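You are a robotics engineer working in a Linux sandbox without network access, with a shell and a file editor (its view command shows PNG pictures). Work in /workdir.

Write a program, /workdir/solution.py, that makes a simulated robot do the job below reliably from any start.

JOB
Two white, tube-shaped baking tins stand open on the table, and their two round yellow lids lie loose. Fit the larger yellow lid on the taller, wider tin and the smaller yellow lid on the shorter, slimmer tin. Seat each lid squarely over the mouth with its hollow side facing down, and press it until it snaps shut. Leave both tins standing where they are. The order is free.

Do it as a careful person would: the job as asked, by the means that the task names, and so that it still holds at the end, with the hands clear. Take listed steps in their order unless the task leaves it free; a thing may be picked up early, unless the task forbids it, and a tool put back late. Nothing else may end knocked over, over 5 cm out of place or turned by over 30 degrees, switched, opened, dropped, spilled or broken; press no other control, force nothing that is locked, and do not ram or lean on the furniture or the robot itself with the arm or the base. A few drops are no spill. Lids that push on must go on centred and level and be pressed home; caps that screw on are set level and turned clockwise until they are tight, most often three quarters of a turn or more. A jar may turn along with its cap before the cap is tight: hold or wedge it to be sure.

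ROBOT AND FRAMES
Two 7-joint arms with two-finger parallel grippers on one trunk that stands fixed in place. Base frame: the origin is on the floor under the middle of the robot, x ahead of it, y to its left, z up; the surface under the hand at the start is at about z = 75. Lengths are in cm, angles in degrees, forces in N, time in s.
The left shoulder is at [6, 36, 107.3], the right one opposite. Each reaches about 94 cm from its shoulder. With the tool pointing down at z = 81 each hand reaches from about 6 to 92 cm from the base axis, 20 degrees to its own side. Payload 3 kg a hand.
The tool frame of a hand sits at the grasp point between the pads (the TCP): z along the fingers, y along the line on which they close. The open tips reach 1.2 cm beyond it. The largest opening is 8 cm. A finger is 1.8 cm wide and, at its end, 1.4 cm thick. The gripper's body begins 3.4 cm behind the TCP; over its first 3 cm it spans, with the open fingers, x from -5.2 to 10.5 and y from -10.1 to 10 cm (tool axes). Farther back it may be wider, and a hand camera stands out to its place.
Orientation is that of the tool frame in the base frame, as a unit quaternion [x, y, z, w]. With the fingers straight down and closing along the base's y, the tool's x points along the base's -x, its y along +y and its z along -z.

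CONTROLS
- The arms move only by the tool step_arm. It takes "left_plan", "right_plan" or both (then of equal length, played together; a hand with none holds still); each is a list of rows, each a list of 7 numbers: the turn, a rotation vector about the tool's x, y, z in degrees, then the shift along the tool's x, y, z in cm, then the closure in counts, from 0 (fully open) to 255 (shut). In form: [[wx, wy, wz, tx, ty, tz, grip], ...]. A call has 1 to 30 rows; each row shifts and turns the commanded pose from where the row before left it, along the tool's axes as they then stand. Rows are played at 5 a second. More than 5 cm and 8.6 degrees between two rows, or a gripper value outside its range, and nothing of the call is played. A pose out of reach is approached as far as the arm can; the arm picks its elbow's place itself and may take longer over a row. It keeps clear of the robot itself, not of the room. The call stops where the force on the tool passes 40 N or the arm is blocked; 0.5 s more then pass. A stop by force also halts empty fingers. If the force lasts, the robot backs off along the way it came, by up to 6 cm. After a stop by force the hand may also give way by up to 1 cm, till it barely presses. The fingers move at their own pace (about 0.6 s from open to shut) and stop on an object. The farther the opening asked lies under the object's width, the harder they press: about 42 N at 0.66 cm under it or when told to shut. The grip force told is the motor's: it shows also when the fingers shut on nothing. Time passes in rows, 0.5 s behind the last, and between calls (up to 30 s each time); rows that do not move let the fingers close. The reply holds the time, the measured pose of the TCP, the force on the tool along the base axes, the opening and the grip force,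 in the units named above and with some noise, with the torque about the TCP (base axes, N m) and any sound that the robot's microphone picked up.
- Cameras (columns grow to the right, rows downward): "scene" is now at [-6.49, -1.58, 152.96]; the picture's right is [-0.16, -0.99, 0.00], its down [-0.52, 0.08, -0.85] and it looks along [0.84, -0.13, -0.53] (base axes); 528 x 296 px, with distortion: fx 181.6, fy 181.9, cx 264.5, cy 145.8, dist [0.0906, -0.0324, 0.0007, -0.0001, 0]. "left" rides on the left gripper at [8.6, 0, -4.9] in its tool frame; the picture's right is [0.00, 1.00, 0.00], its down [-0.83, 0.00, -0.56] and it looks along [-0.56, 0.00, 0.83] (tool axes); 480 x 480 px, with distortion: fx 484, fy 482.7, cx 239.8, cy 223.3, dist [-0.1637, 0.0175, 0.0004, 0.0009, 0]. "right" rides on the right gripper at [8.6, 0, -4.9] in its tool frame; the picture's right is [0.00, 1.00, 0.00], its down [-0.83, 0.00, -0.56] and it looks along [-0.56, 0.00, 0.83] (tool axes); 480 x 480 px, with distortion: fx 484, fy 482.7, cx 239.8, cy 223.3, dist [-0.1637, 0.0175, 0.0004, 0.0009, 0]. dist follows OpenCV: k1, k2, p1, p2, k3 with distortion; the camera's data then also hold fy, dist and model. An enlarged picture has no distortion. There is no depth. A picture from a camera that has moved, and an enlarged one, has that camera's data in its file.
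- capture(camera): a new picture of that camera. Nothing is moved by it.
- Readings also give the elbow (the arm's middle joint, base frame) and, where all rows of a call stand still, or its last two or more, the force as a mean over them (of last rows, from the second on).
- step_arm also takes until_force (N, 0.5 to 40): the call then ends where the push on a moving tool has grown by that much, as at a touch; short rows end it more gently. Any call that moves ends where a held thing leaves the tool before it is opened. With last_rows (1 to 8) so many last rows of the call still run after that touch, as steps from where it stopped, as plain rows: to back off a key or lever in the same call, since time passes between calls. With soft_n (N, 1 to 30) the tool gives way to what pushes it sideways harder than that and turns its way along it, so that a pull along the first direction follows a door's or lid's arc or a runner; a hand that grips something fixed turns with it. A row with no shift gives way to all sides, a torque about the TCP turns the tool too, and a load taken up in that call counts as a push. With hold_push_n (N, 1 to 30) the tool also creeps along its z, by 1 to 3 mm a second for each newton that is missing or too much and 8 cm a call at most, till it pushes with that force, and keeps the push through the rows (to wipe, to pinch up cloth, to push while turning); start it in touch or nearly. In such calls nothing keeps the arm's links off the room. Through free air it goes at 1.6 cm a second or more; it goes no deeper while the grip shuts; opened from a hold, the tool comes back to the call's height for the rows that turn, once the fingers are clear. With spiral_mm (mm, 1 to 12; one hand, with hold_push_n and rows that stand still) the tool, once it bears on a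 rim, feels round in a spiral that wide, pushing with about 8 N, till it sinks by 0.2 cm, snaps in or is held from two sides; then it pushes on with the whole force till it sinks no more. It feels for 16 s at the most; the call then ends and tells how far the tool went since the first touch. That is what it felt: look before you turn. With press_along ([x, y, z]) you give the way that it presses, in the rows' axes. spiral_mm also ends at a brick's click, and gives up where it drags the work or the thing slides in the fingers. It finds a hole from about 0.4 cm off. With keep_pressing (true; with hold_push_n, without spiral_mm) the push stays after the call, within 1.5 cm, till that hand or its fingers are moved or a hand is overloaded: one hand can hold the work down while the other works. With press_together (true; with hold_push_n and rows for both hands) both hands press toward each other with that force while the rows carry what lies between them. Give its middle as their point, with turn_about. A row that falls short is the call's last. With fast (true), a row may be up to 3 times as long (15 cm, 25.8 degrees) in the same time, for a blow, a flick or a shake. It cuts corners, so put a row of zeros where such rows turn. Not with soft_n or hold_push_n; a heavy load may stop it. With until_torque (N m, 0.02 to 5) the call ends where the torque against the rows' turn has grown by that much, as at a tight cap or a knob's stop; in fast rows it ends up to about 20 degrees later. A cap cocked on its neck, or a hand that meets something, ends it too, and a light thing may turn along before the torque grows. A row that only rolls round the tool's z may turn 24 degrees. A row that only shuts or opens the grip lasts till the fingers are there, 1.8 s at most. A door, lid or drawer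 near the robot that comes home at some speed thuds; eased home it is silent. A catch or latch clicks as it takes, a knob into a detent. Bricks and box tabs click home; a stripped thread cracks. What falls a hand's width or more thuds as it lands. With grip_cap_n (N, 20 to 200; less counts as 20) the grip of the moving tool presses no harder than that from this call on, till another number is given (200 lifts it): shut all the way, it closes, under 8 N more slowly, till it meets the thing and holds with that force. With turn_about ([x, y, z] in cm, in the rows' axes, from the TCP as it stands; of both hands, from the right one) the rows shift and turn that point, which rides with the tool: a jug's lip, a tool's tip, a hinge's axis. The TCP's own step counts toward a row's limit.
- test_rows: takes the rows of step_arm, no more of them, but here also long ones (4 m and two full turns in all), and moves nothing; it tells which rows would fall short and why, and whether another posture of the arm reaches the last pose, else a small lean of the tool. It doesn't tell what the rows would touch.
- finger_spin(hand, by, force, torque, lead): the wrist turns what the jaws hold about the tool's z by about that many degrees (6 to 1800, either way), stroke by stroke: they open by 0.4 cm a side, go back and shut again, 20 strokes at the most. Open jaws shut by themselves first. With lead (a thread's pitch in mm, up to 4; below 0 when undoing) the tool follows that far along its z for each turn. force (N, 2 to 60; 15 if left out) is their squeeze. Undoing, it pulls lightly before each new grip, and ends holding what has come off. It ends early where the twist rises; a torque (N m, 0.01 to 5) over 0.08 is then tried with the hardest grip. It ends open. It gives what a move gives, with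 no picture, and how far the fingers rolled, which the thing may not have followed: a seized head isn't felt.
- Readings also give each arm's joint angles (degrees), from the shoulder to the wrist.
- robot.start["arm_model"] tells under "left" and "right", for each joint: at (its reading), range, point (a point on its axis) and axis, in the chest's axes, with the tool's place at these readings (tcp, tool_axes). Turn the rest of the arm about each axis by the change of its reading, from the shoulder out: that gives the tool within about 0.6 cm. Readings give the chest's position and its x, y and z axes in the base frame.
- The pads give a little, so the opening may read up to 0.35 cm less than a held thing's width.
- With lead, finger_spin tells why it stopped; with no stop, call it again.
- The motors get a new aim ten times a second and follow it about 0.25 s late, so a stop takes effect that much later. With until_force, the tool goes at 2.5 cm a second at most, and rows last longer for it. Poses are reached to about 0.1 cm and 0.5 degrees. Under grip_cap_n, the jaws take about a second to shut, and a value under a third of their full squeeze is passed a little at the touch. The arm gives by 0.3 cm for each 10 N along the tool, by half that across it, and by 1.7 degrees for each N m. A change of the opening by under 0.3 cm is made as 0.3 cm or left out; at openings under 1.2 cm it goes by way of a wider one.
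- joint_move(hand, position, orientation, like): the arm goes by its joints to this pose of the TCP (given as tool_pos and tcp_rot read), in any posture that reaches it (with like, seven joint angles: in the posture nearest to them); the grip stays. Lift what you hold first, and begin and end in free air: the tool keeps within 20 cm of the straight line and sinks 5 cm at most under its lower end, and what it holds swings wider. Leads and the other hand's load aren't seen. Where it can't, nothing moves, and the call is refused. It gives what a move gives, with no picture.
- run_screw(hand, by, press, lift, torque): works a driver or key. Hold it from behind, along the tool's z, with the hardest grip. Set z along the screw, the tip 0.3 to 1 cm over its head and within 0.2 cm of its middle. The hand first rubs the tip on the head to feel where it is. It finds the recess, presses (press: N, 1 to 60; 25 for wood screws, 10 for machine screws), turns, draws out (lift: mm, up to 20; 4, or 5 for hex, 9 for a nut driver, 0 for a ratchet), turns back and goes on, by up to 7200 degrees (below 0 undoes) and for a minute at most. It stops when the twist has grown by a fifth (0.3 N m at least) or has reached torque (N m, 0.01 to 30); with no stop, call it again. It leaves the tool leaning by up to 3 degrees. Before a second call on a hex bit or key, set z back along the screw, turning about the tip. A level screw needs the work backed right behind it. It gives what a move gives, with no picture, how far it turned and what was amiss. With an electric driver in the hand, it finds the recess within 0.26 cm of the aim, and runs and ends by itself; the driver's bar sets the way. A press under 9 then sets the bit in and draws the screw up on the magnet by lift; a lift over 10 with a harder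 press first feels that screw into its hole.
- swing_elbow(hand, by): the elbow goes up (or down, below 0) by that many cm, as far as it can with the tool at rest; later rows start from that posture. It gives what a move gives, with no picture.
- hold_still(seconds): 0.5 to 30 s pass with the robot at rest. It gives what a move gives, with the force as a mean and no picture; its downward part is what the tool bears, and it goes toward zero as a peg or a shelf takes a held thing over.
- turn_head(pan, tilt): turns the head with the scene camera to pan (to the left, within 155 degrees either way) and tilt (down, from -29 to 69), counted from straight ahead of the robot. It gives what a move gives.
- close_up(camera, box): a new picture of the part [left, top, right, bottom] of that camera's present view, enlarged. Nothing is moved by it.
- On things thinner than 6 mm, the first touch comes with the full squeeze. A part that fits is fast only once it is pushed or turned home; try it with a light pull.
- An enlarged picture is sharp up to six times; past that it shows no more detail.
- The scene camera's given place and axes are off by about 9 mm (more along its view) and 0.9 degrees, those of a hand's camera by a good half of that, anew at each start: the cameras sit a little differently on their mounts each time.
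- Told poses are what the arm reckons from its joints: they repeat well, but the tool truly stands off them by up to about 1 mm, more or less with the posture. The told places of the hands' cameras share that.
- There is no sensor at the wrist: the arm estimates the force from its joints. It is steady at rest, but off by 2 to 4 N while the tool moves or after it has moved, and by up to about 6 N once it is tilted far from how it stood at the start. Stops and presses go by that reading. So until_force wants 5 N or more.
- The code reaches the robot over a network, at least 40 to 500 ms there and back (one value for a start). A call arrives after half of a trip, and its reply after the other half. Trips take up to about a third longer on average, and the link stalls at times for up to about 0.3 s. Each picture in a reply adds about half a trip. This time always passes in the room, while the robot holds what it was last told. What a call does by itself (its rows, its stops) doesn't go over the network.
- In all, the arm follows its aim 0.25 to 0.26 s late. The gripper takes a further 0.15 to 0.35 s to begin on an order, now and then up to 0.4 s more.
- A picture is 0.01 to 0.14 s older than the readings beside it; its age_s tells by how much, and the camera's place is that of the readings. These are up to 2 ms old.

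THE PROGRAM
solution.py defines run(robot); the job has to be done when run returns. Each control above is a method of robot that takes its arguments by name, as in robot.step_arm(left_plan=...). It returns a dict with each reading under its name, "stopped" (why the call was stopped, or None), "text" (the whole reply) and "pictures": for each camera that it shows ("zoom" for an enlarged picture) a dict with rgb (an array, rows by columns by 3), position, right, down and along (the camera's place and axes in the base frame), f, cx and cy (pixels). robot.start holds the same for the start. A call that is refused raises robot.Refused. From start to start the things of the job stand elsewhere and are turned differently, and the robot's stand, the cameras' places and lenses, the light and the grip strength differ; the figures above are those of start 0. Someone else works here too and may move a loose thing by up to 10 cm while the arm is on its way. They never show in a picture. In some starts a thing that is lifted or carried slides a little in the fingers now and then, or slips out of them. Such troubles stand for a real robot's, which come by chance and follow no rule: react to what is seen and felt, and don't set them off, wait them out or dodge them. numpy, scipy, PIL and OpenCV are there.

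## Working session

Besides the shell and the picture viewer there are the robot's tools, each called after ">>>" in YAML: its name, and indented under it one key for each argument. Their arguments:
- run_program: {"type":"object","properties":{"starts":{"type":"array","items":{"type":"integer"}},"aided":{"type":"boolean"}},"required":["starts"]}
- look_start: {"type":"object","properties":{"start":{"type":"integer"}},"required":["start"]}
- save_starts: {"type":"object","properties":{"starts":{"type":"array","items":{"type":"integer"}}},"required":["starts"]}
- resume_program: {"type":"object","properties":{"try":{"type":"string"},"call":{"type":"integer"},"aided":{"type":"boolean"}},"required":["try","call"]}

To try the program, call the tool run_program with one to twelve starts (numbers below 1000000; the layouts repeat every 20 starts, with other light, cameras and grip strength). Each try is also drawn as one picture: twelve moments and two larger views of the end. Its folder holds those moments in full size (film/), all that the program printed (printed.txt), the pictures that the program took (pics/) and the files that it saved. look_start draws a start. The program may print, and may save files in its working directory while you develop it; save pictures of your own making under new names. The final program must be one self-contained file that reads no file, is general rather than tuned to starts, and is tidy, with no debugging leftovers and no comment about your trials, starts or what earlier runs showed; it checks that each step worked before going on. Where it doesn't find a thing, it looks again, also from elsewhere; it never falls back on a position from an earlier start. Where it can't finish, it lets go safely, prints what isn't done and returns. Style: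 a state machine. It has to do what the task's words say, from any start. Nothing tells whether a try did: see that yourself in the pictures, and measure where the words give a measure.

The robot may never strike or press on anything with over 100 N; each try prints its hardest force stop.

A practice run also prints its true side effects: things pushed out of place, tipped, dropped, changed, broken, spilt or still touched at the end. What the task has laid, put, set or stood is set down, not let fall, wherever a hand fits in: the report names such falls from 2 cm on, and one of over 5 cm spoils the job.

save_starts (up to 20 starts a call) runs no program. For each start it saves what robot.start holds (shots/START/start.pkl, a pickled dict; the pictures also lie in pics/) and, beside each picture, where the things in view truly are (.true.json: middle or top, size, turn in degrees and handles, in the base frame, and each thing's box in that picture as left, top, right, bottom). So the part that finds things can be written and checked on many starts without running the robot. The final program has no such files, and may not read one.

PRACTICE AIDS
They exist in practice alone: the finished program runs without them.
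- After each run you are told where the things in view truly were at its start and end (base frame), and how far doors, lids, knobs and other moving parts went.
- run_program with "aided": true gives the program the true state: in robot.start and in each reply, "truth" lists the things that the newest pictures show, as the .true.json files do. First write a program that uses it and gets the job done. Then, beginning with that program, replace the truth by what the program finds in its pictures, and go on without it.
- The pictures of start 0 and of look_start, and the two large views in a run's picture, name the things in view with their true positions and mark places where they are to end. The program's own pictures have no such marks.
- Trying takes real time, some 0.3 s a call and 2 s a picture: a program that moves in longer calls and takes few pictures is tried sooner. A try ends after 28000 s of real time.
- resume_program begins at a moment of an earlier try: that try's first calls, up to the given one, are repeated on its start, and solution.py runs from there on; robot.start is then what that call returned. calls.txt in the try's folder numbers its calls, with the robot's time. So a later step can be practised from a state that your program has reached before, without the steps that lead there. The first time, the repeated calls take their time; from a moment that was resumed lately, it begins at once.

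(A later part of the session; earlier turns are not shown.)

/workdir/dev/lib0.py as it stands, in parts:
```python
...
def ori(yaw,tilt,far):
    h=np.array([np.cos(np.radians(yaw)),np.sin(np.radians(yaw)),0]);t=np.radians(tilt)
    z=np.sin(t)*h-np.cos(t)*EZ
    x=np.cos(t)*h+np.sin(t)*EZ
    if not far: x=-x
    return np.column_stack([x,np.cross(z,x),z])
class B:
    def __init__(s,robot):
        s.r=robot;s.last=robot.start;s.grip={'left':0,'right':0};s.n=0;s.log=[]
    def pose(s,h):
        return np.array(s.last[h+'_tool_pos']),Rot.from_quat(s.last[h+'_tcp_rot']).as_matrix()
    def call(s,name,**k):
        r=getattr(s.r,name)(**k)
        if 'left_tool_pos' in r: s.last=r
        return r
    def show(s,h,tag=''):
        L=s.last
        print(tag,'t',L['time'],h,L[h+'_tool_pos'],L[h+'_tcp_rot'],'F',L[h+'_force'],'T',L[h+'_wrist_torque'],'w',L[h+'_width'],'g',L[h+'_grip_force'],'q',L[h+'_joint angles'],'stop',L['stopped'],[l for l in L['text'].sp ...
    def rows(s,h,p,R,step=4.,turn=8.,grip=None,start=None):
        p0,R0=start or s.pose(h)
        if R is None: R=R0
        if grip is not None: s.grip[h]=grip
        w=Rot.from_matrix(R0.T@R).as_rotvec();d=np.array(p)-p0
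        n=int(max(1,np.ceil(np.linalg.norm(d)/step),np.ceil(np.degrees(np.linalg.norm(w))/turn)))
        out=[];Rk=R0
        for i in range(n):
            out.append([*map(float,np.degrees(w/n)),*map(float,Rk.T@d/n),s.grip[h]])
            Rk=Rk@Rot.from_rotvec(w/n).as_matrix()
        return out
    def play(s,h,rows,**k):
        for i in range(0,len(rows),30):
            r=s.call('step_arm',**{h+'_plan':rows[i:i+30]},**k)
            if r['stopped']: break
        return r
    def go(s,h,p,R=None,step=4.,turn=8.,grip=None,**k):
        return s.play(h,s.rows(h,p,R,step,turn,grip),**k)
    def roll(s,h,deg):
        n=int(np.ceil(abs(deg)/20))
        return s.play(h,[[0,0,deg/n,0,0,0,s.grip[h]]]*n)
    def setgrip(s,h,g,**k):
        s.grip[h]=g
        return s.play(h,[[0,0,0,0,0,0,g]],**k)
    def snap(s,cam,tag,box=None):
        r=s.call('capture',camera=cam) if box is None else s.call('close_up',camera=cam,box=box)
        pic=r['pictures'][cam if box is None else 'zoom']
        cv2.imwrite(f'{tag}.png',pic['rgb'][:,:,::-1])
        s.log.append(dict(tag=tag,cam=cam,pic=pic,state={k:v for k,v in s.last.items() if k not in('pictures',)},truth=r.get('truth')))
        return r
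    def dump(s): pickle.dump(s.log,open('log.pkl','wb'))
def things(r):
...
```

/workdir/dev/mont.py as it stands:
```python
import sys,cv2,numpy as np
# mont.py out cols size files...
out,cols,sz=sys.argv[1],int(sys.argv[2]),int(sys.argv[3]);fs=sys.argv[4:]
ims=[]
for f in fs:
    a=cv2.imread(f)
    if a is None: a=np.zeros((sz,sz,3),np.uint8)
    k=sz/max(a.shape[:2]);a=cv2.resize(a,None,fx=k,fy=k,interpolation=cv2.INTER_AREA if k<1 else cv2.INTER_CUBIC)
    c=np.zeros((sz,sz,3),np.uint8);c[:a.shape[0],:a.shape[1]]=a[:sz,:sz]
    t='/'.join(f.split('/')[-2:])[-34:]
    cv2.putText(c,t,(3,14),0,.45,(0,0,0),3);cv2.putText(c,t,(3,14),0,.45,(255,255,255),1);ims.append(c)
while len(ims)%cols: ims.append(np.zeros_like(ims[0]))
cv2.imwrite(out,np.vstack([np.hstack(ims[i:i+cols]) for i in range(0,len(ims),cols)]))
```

View /tmp/m.png

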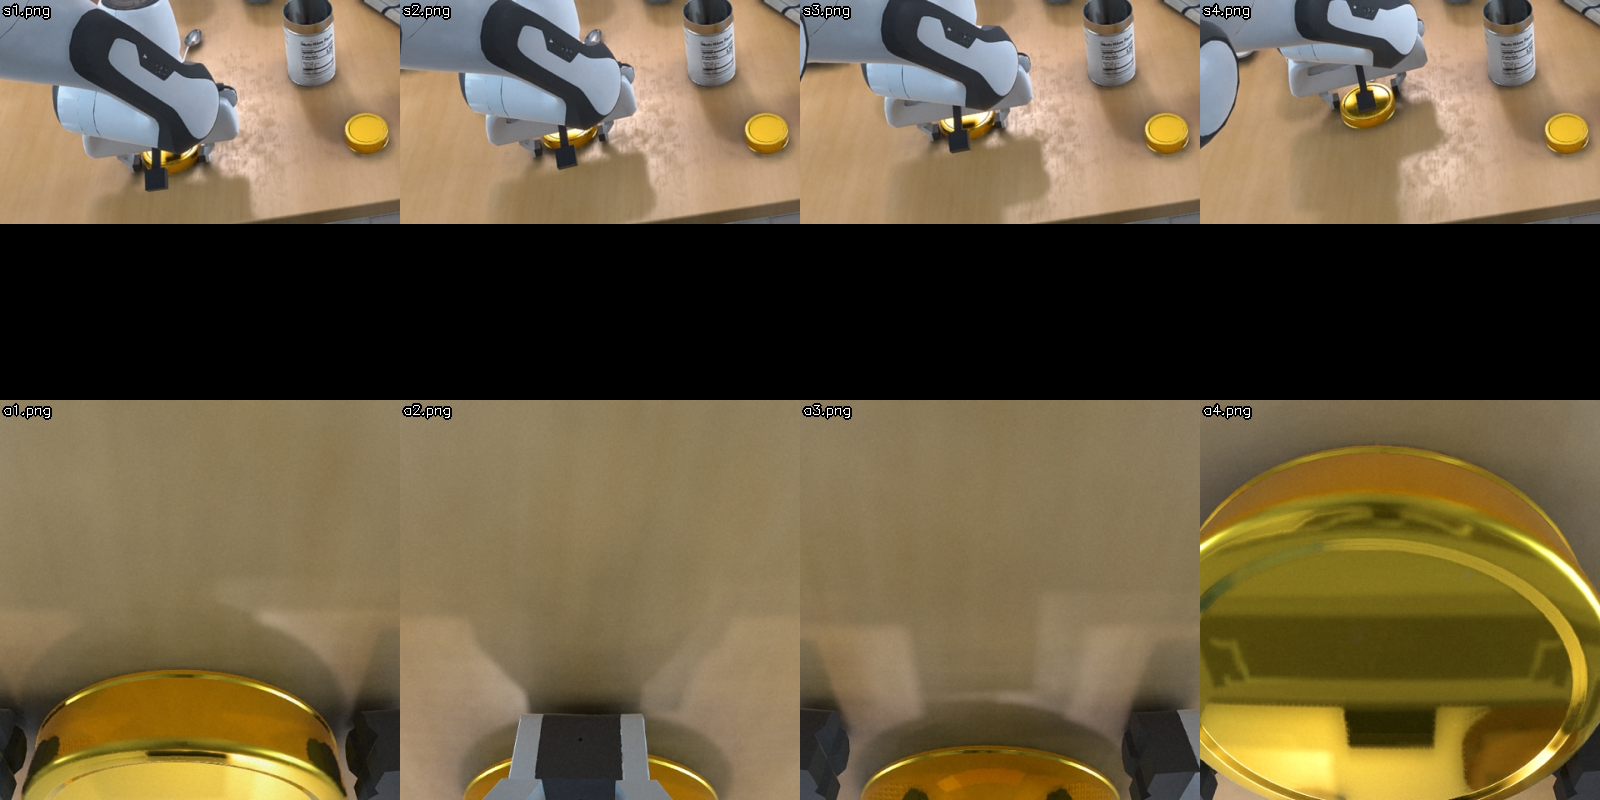

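```bash
cd /workdir/dev && sed -i "s/if not l.startswith(('left_','right_','chest','head','time'))/if not l.startswith(('left_','right_','chest','head','time','left joints','right joints','stopped'))/" lib0.py && cat > e3.py <<'EOF'
def tr(b,key,tag,cam='scene',box=None):
    r=b.snap(cam,tag,box);T=things(r)
    for k in key:
        L=T.get(k)
        print('   ',tag,k,L and (L['centre'],L['tilt'],L['foot_top_z'],L['yaw']))
    return T
def run(robot):
    b=B(robot)
    T=things(robot.start);c=np.array(T['l']['centre']);t=np.array(T['t']['centre'])
    h='right';R=ori(0,0,False)
    b.go(h,c+[0,0,20],R)
    b.go(h,c+[0,0,5],R)
    b.go(h,[c[0],c[1],76.5],R,step=1)
    b.setgrip(h,255,grip_cap_n=25);b.show(h,'grip')
    b.go(h,[c[0],c[1],97],R,step=2)
    b.go(h,[t[0],t[1],97],R,step=2);b.show(h,'over')
    T=tr(b,'lt','a0',h)
    off=np.array(T['l']['centre'])-b.pose(h)[0];print(off)
    p=t-off
    b.go(h,[p[0],p[1],87.5],R,step=1);b.show(h,'near')
    tr(b,'lt','a1',h)
    for z in np.arange(86.6,84.3,-.2):
        b.go(h,[p[0],p[1],z],R,step=1);b.show(h,'z%.1f'%z)
        if b.last['right_force'][2]>8: break
    tr(b,'lt','a2',h)
    b.setgrip(h,0);b.show(h,'open')
    b.go(h,[p[0],p[1],92],R,step=1)
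    T=tr(b,'lt','a3',h)
    tr(b,'','s3','scene',[270,160,330,210])
    b.setgrip(h,255)
    ztop=T['l']['foot_top_z'][1]
    for z in np.arange(ztop+1.5,ztop-1.5,-.15):
        b.go(h,[t[0],t[1],z],R,step=1);b.show(h,'z%.2f'%z)
        if b.last['right_force'][2]>30: break
    b.go(h,[p[0],p[1],95],R,step=1)
    T=tr(b,'lt','a4',h)
    tr(b,'','s4','scene',[270,160,330,210])
    b.dump()
EOF
cat lib0.py e3.py > ../solution.py
```

```text
(no output)
```

>>> run_program:
  starts: [0]
  aided: true

```text
start 0: the program ran to its end; ended at 42 s after 37 calls; force stops 0; side effects: none; picture: runs/004_start0/film.png
truly, at the start (base frame, cm): cocoa tin middle [78.7, -5.6, 81.3], turned 48.0 degrees; empty baking powder tin middle [68.4, -22.2, 80.0], turned -119.0 degrees; lid middle [65.0, 16.0, 75.9], turned -90.0 degrees; lid middle [63.0, -12.0, 75.9], turned -90.0 degrees; lid middle [87.0, 27.0, 85.3], turned -80.0 degrees; choc spread jar middle [87.0, 27.0, 80.5], turned -80.0 degrees; teaspoon middle [85.0, 15.0, 75.7], turned -15.0 degrees
truly, at the end (base frame, cm): cocoa tin middle [78.7, -5.6, 81.3], turned 48.0 degrees; empty baking powder tin middle [68.4, -22.2, 80.0], turned -118.0 degrees; lid middle [68.4, -22.2, 84.5], turned -90.0 degrees; lid middle [65.0, 16.0, 75.9], turned -90.0 degrees; checked tea towel middle [97.9, -30.7, 75.2], its own corners [[92.0, -49.5, 75.1], [91.9, -49.4, 75.3], [117.4, -33.5, 75.3], [117.4, -33.6, 75.1]], 51% lying open; lid middle [87.0, 27.0, 85.3], turned -80.0 degrees; choc spread jar middle [87.0, 27.0, 80.5], turned -80.0 degrees; steel mixing bowl middle [107.6, -23.5, 80.2], turned -90.0 degrees; teaspoon middle [85.0, 15.0, 75.7], turned -15.0 degrees; mug middle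 [103.9, 1.3, 79.8], turned -20.0 degrees
.39, -22.25, 85.1] [0.002, 1.0, -0.002, -0.002] F [-0.2, -0.3, 1.7] T [0.09, -0.11, -0.18] w 6.77 g 23.8 q [8.3, 32.5, 4.4, 106.9, -3.8, 41.0, 15.1] stop None []
z84.8 t 22.8 right [68.37, -22.24, 85.1] [0.002, 1.0, 0.001, 0.0] F [0.7, -0.4, 6.8] T [-0.2, 0.1, -0.07] w 6.77 g 23.5 q [8.1, 32.4, 4.6, 107.2, -3.5, 40.6, 14.8] stop None []
z84.6 t 23.6 right [68.39, -22.24, 85.07] [-0.003, 1.0, 0.001, 0.003] F [-0.5, -1.4, 14.8] T [-0.03, 0.21, -0.15] w 6.77 g 23.9 q [8.1, 32.3, 4.6, 107.4, -3.7, 40.0, 14.5] stop None []
    a2 l ([68.4, -22.2, 84.6], 0, [83.6, 85.5], -90.0)
    a2 t ([68.4, -22.2, 80.0], 0, [75.0, 85.0], -118.0)
open t 26.1 right [68.36, -22.25, 85.08] [-0.004, 1.0, 0.001, 0.004] F [0.6, -0.2, -0.4] T [-0.04, 0.01, -0.23] w 7.97 g 0.1 q [8.1, 32.2, 4.6, 107.5, -3.8, 40.0, 14.5] stop None []
    a3 l ([68.4, -22.2, 84.6], 0, [83.7, 85.5], -90.0)
    a3 t ([68.4, -22.2, 80.0], 0, [75.0, 85.0], -118.0)
z87.00 t 33.7 right [68.33, -22.23, 86.97] [0.002, 1.0, -0.003, -0.001] F [0.9, 0.3, -0.7] T [0.0, 0.05, 0.0] w 0.0 g 0.0 q [8.3, 30.4, 4.4, 107.1, -3.7, 42.8, 15.1] stop None []
z86.85 t 34.5 right [68.46, -22.13, 86.92] [-0.003, 1.0, 0.002, 0.0] F [0.9, -0.1, 0.3] T [0.02, -0.22, 0.0] w 0.0 g 0.0 q [8.0, 30.6, 4.8, 107.0, -3.3, 42.5, 14.2] stop None []
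z86.70 t 35.4 right [68.45, -22.27, 86.72] [0.002, 1.0, -0.003, -0.001] F [0.5, -0.1, 0.1] T [0.05, -0.13, -0.05] w 0.0 g 0.1 q [8.3, 30.8, 4.4, 106.9, -3.8, 42.6, 15.1] stop None []
z86.55 t 36.2 right [68.38, -22.22, 86.72] [0.002, 1.0, 0.001, 0.001] F [1.0, -2.3, 3.5] T [-0.03, -0.09, -0.02] w 0.0 g 0.2 q [8.1, 30.7, 4.6, 107.2, -3.4, 42.1, 14.8] stop None []
z86.40 t 37.0 right [68.43, -22.25, 86.69] [-0.002, 1.0, 0.001, 0.003] F [-1.0, -4.3, 9.1] T [0.1, -0.05, -0.12] w 0.0 g 0.3 q [8.1, 30.7, 4.6, 107.3, -3.5, 41.9, 14.5] stop None []
z86.25 t 37.9 right [68.49, -22.23, 86.68] [-0.001, 1.0, 0.001, 0.001] F [-2.8, -5.2, 16.5] T [0.1, 0.14, -0.06] w 0.0 g 1.0 q [8.1, 30.9, 4.6, 106.9, -3.5, 42.2, 14.5] stop None []
z86.10 t 38.7 right [68.46, -22.27, 86.57] [0.001, 1.0, -0.002, 0.002] F [-4.0, -6.2, 26.2] T [-0.15, 0.17, 0.05] w 0.0 g 0.1 q [8.3, 31.0, 4.4, 107.0, -3.8, 42.1, 14.9] stop None ['heard: snap']
z85.95 t 39.6 right [68.51, -22.21, 86.59] [0.002, 1.0, -0.001, 0.0] F [-6.3, -8.1, 35.6] T [0.0, 0.4, -0.05] w 0.0 g 0.6 q [8.2, 31.2, 4.5, 106.6, -3.6, 42.4, 14.9] stop None []
    a4 l ([68.4, -22.2, 84.5], 0, [83.6, 85.4], -90.0)
    a4 t ([68.4, -22.2, 80.0], 0, [75.0, 85.0], -118.0)
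```

```bash
cd /workdir/runs/004_start0; cat printed.txt | cut -c1-220 | head -20;  python3 ../../dev/mont.py /tmp/m.png 4 400 a0.png a1.png a2.png a3.png a4.png s3.png s4.png
```

```text
grip t 6.5 right [62.96, -11.94, 76.45] [-0.001, 1.0, -0.002, -0.002] F [0.1, 0.3, -0.3] T [-0.09, -0.13, -0.12] w 6.77 g 24.0 q [16.7, 40.3, 6.1, 109.6, -7.9, 30.8, 28.1] stop None []
over t 11.2 right [68.42, -22.16, 96.97] [-0.001, 1.0, 0.002, 0.0] F [-0.5, 0.5, -0.8] T [0.14, -0.12, 0.03] w 6.77 g 23.3 q [7.3, 21.6, 5.6, 104.7, -2.2, 53.7, 13.7] stop None []
    a0 l ([68.5, -22.1, 96.4], 1, [95.5, 97.4], -90.0)
    a0 t ([68.4, -22.2, 80.0], 0, [75.0, 85.0], -119.0)
[ 0.08  0.06 -0.57]
near t 14.1 right [68.37, -22.25, 87.51] [-0.001, 1.0, 0.002, 0.001] F [0.6, -1.1, -1.1] T [0.15, 0.0, -0.17] w 6.77 g 23.1 q [7.8, 29.8, 4.9, 107.4, -3.2, 42.9, 14.2] stop None []
    a1 l ([68.4, -22.2, 87.0], 1, [86.0, 87.9], -90.0)
    a1 t ([68.4, -22.2, 80.0], 0, [75.0, 85.0], -119.0)
z86.6 t 15.1 right [68.26, -22.27, 86.61] [0.003, 1.0, -0.002, 0.0] F [0.3, -1.0, -1.7] T [0.13, 0.03, -0.21] w 6.77 g 23.3 q [8.3, 30.6, 4.5, 107.4, -3.7, 42.1, 15.3] stop None []
z86.4 t 16.0 right [68.35, -22.26, 86.38] [-0.001, 1.0, 0.003, 0.001] F [0.4, 0.1, -1.2] T [0.07, -0.09, -0.02] w 6.77 g 23.2 q [7.8, 30.9, 4.8, 107.4, -3.3, 41.7, 14.3] stop None []
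z86.2 t 16.8 right [68.36, -22.27, 86.17] [-0.001, 1.0, -0.002, 0.0] F [0.3, 0.9, -1.2] T [-0.08, -0.12, -0.19] w 6.77 g 23.3 q [8.2, 31.2, 4.5, 107.2, -3.8, 41.8, 14.8] stop None []
z86.0 t 17.7 right [68.3, -22.26, 86.03] [-0.001, 1.0, -0.002, 0.0] F [1.4, 1.3, -0.4] T [-0.07, 0.06, -0.08] w 6.77 g 23.6 q [8.2, 31.3, 4.5, 107.3, -3.8, 41.6, 14.8] stop None []
z85.8 t 18.5 right [68.29, -22.28, 85.79] [0.003, 1.0, 0.003, 0.001] F [0.7, -1.1, -0.4] T [0.02, -0.11, -0.09] w 6.77 g 23.7 q [8.0, 31.5, 4.7, 107.5, -3.3, 41.0, 14.8] stop None []
z85.6 t 19.4 right [68.32, -22.26, 85.56] [-0.001, 1.0, -0.002, 0.0] F [0.7, 0.1, -0.4] T [-0.03, -0.2, -0.13] w 6.77 g 23.3 q [8.3, 31.8, 4.4, 107.3, -3.9, 41.1, 14.9] stop None []
z85.4 t 20.2 right [68.31, -22.22, 85.44] [-0.001, 1.0, 0.003, 0.001] F [1.1, -0.9, 0.1] T [-0.01, -0.02, 0.04] w 6.77 g 23.9 q [7.9, 31.9, 4.7, 107.5, -3.4, 40.7, 14.4] stop None []
z85.2 t 21.1 right [68.33, -22.26, 85.22] [-0.001, 1.0, -0.002, 0.0] F [0.1, 0.2, 0.1] T [0.01, -0.04, -0.12] w 6.77 g 23.5 q [8.3, 32.2, 4.4, 107.2, -3.9, 40.8, 14.9] stop None []
z85.0 t 21.9 right [68.39, -22.25, 85.1] [0.002, 1.0, -0.002, -0.002] F [-0.2, -0.3, 1.7] T [0.09, -0.11, -0.18] w 6.77 g 23.8 q [8.3, 32.5, 4.4, 106.9, -3.8, 41.0, 15.1] stop None []
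z84.8 t 22.8 right [68.37, -22.24, 85.1] [0.002, 1.0, 0.001, 0.0] F [0.7, -0.4, 6.8] T [-0.2, 0.1, -0.07] w 6.77 g 23.5 q [8.1, 32.4, 4.6, 107.2, -3.5, 40.6, 14.8] stop None []
z84.6 t 23.6 right [68.39, -22.24, 85.07] [-0.003, 1.0, 0.001, 0.003] F [-0.5, -1.4, 14.8] T [-0.03, 0.21, -0.15] w 6.77 g 23.9 q [8.1, 32.3, 4.6, 107.4, -3.7, 40.0, 14.5] stop None []
    a2 l ([68.4, -22.2, 84.6], 0, [83.6, 85.5], -90.0)
```

View /tmp/m.png

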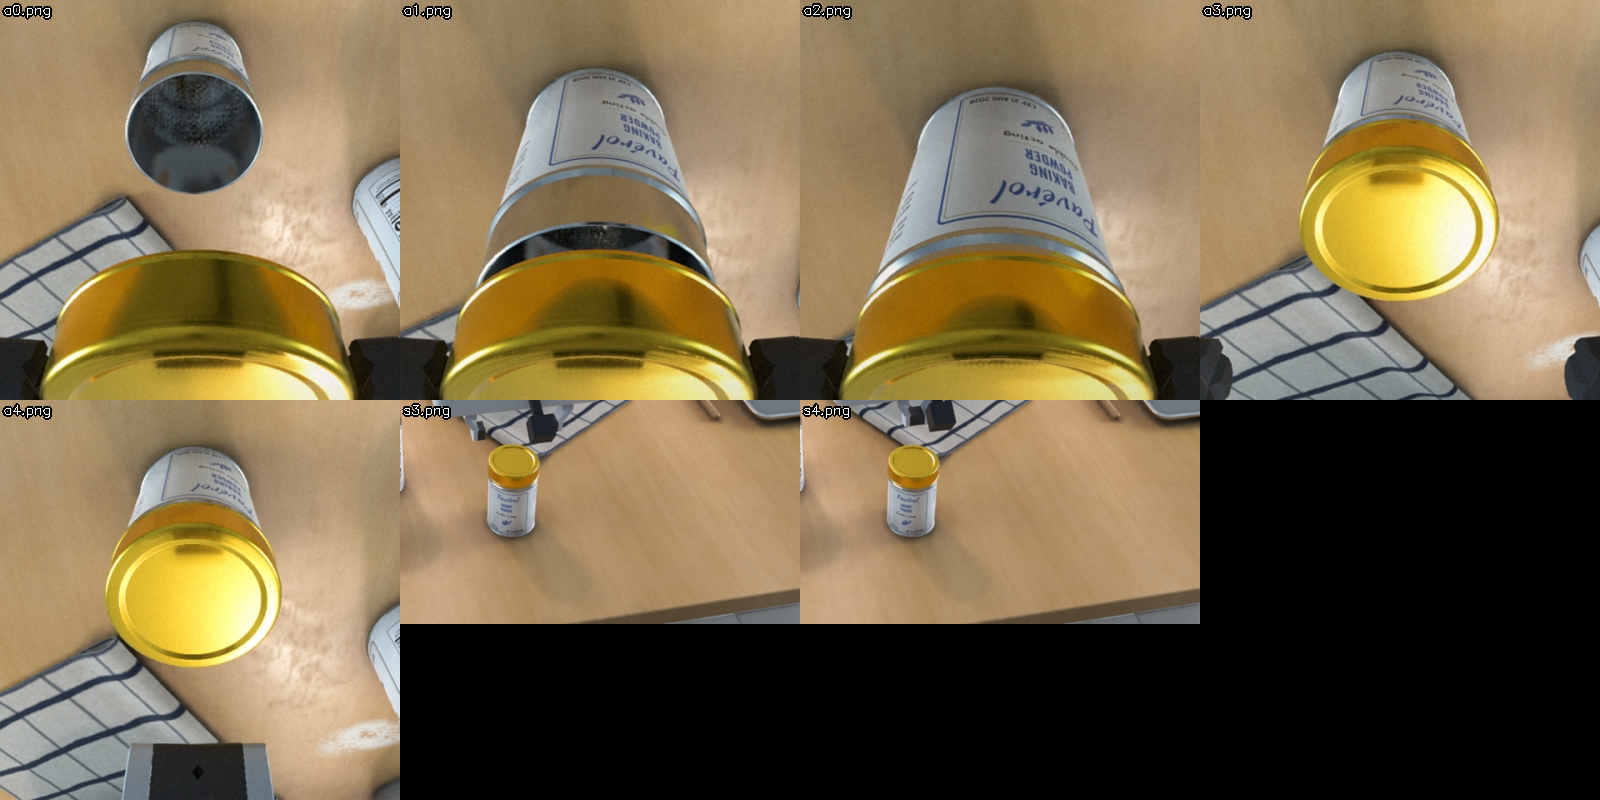

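```bash
cd /workdir/dev && python3 - <<'EOF'
s=open('lib0.py').read()
s=s.replace("s.n=0;s.log=[]","s.n=0;s.log=[];s.cmd={h:s.pose(h) for h in('left','right')}")
s=s.replace("p0,R0=start or s.pose(h)","p0,R0=s.cmd[h]")
s=s.replace("""            if r['stopped']: break
        return r""","""            if r['stopped']:
                s.cmd[h]=s.pose(h);break
            p,R=s.cmd[h]
            for row in rows[i:i+30]:
                p=p+R@np.array(row[3:6]);R=R@Rot.from_rotvec(row[:3],degrees=True).as_matrix()
            s.cmd[h]=(p,R)
        return r""")
s+='''
def tr(b,key,tag,cam='scene',box=None,h=None):
    r=b.snap(cam,tag,box);T=things(r)
    for k in key:
        L=T.get(k)
        print('   ',tag,k,L and (L['centre'],L['tilt'],L['foot_top_z'],L['yaw']),'' if not (h and L) else np.round(b.pose(h)[1].T@(L['centre']-b.pose(h)[0]),2))
    return T
'''
open('lib0.py','w').write(s)
EOF
cat > e4.py <<'EOF'
def run(robot):
    b=B(robot)
    T=things(robot.start);c=np.array(T['L']['centre'])
    h='left'
    yaw=0
    d=np.array([np.cos(np.radians(yaw)),np.sin(np.radians(yaw)),0])
    for tilt in (18,0):
        R=ori(yaw,tilt,False)
        t=np.radians(tilt)
        lead=1.2*np.sin(t)+.9*np.cos(t)
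        z=75+1.2*np.cos(t)+.9*np.sin(t)+.25
        if tilt==18:
            b.go(h,[*b.cmd[h][0][:2],105]);b.go(h,[*(c-4*d)[:2],100],R)
        b.go(h,c-(lead+2.3)*d+[0,0,4],R,grip=0)
        p=c-(lead+2.3)*d;p[2]=z
        b.go(h,p,R,step=1);b.show(h,'down')
        p=c-(lead+1.1)*d;p[2]=z
        b.go(h,p,R,step=.2);b.show(h,'pushed')
        for i in range(6):
            b.setgrip(h,255,grip_cap_n=20);b.show(h,'grip%d'%i)
            if b.last['left_width']<6: break
            if i==0:
                tr(b,'L',f'a{tilt}',h,h=h)
                b.go(h,p+[0,0,1.5],R,step=1)
                b.call('hold_still',seconds=20);b.show(h,'hold')
                tr(b,'L',f'b{tilt}',h,h=h)
                b.go(h,p,R,step=1)
            b.setgrip(h,0)
            p=p-.1*d
            b.go(h,p,R)
        b.setgrip(h,0)
        b.go(h,p-2*d+[0,0,5],R,step=1)
        c=np.array(tr(b,'L',f'c{tilt}',h)['L']['centre'])
    b.dump()
EOF
cat lib0.py e4.py > ../solution.py
```

```text
(no output)
```

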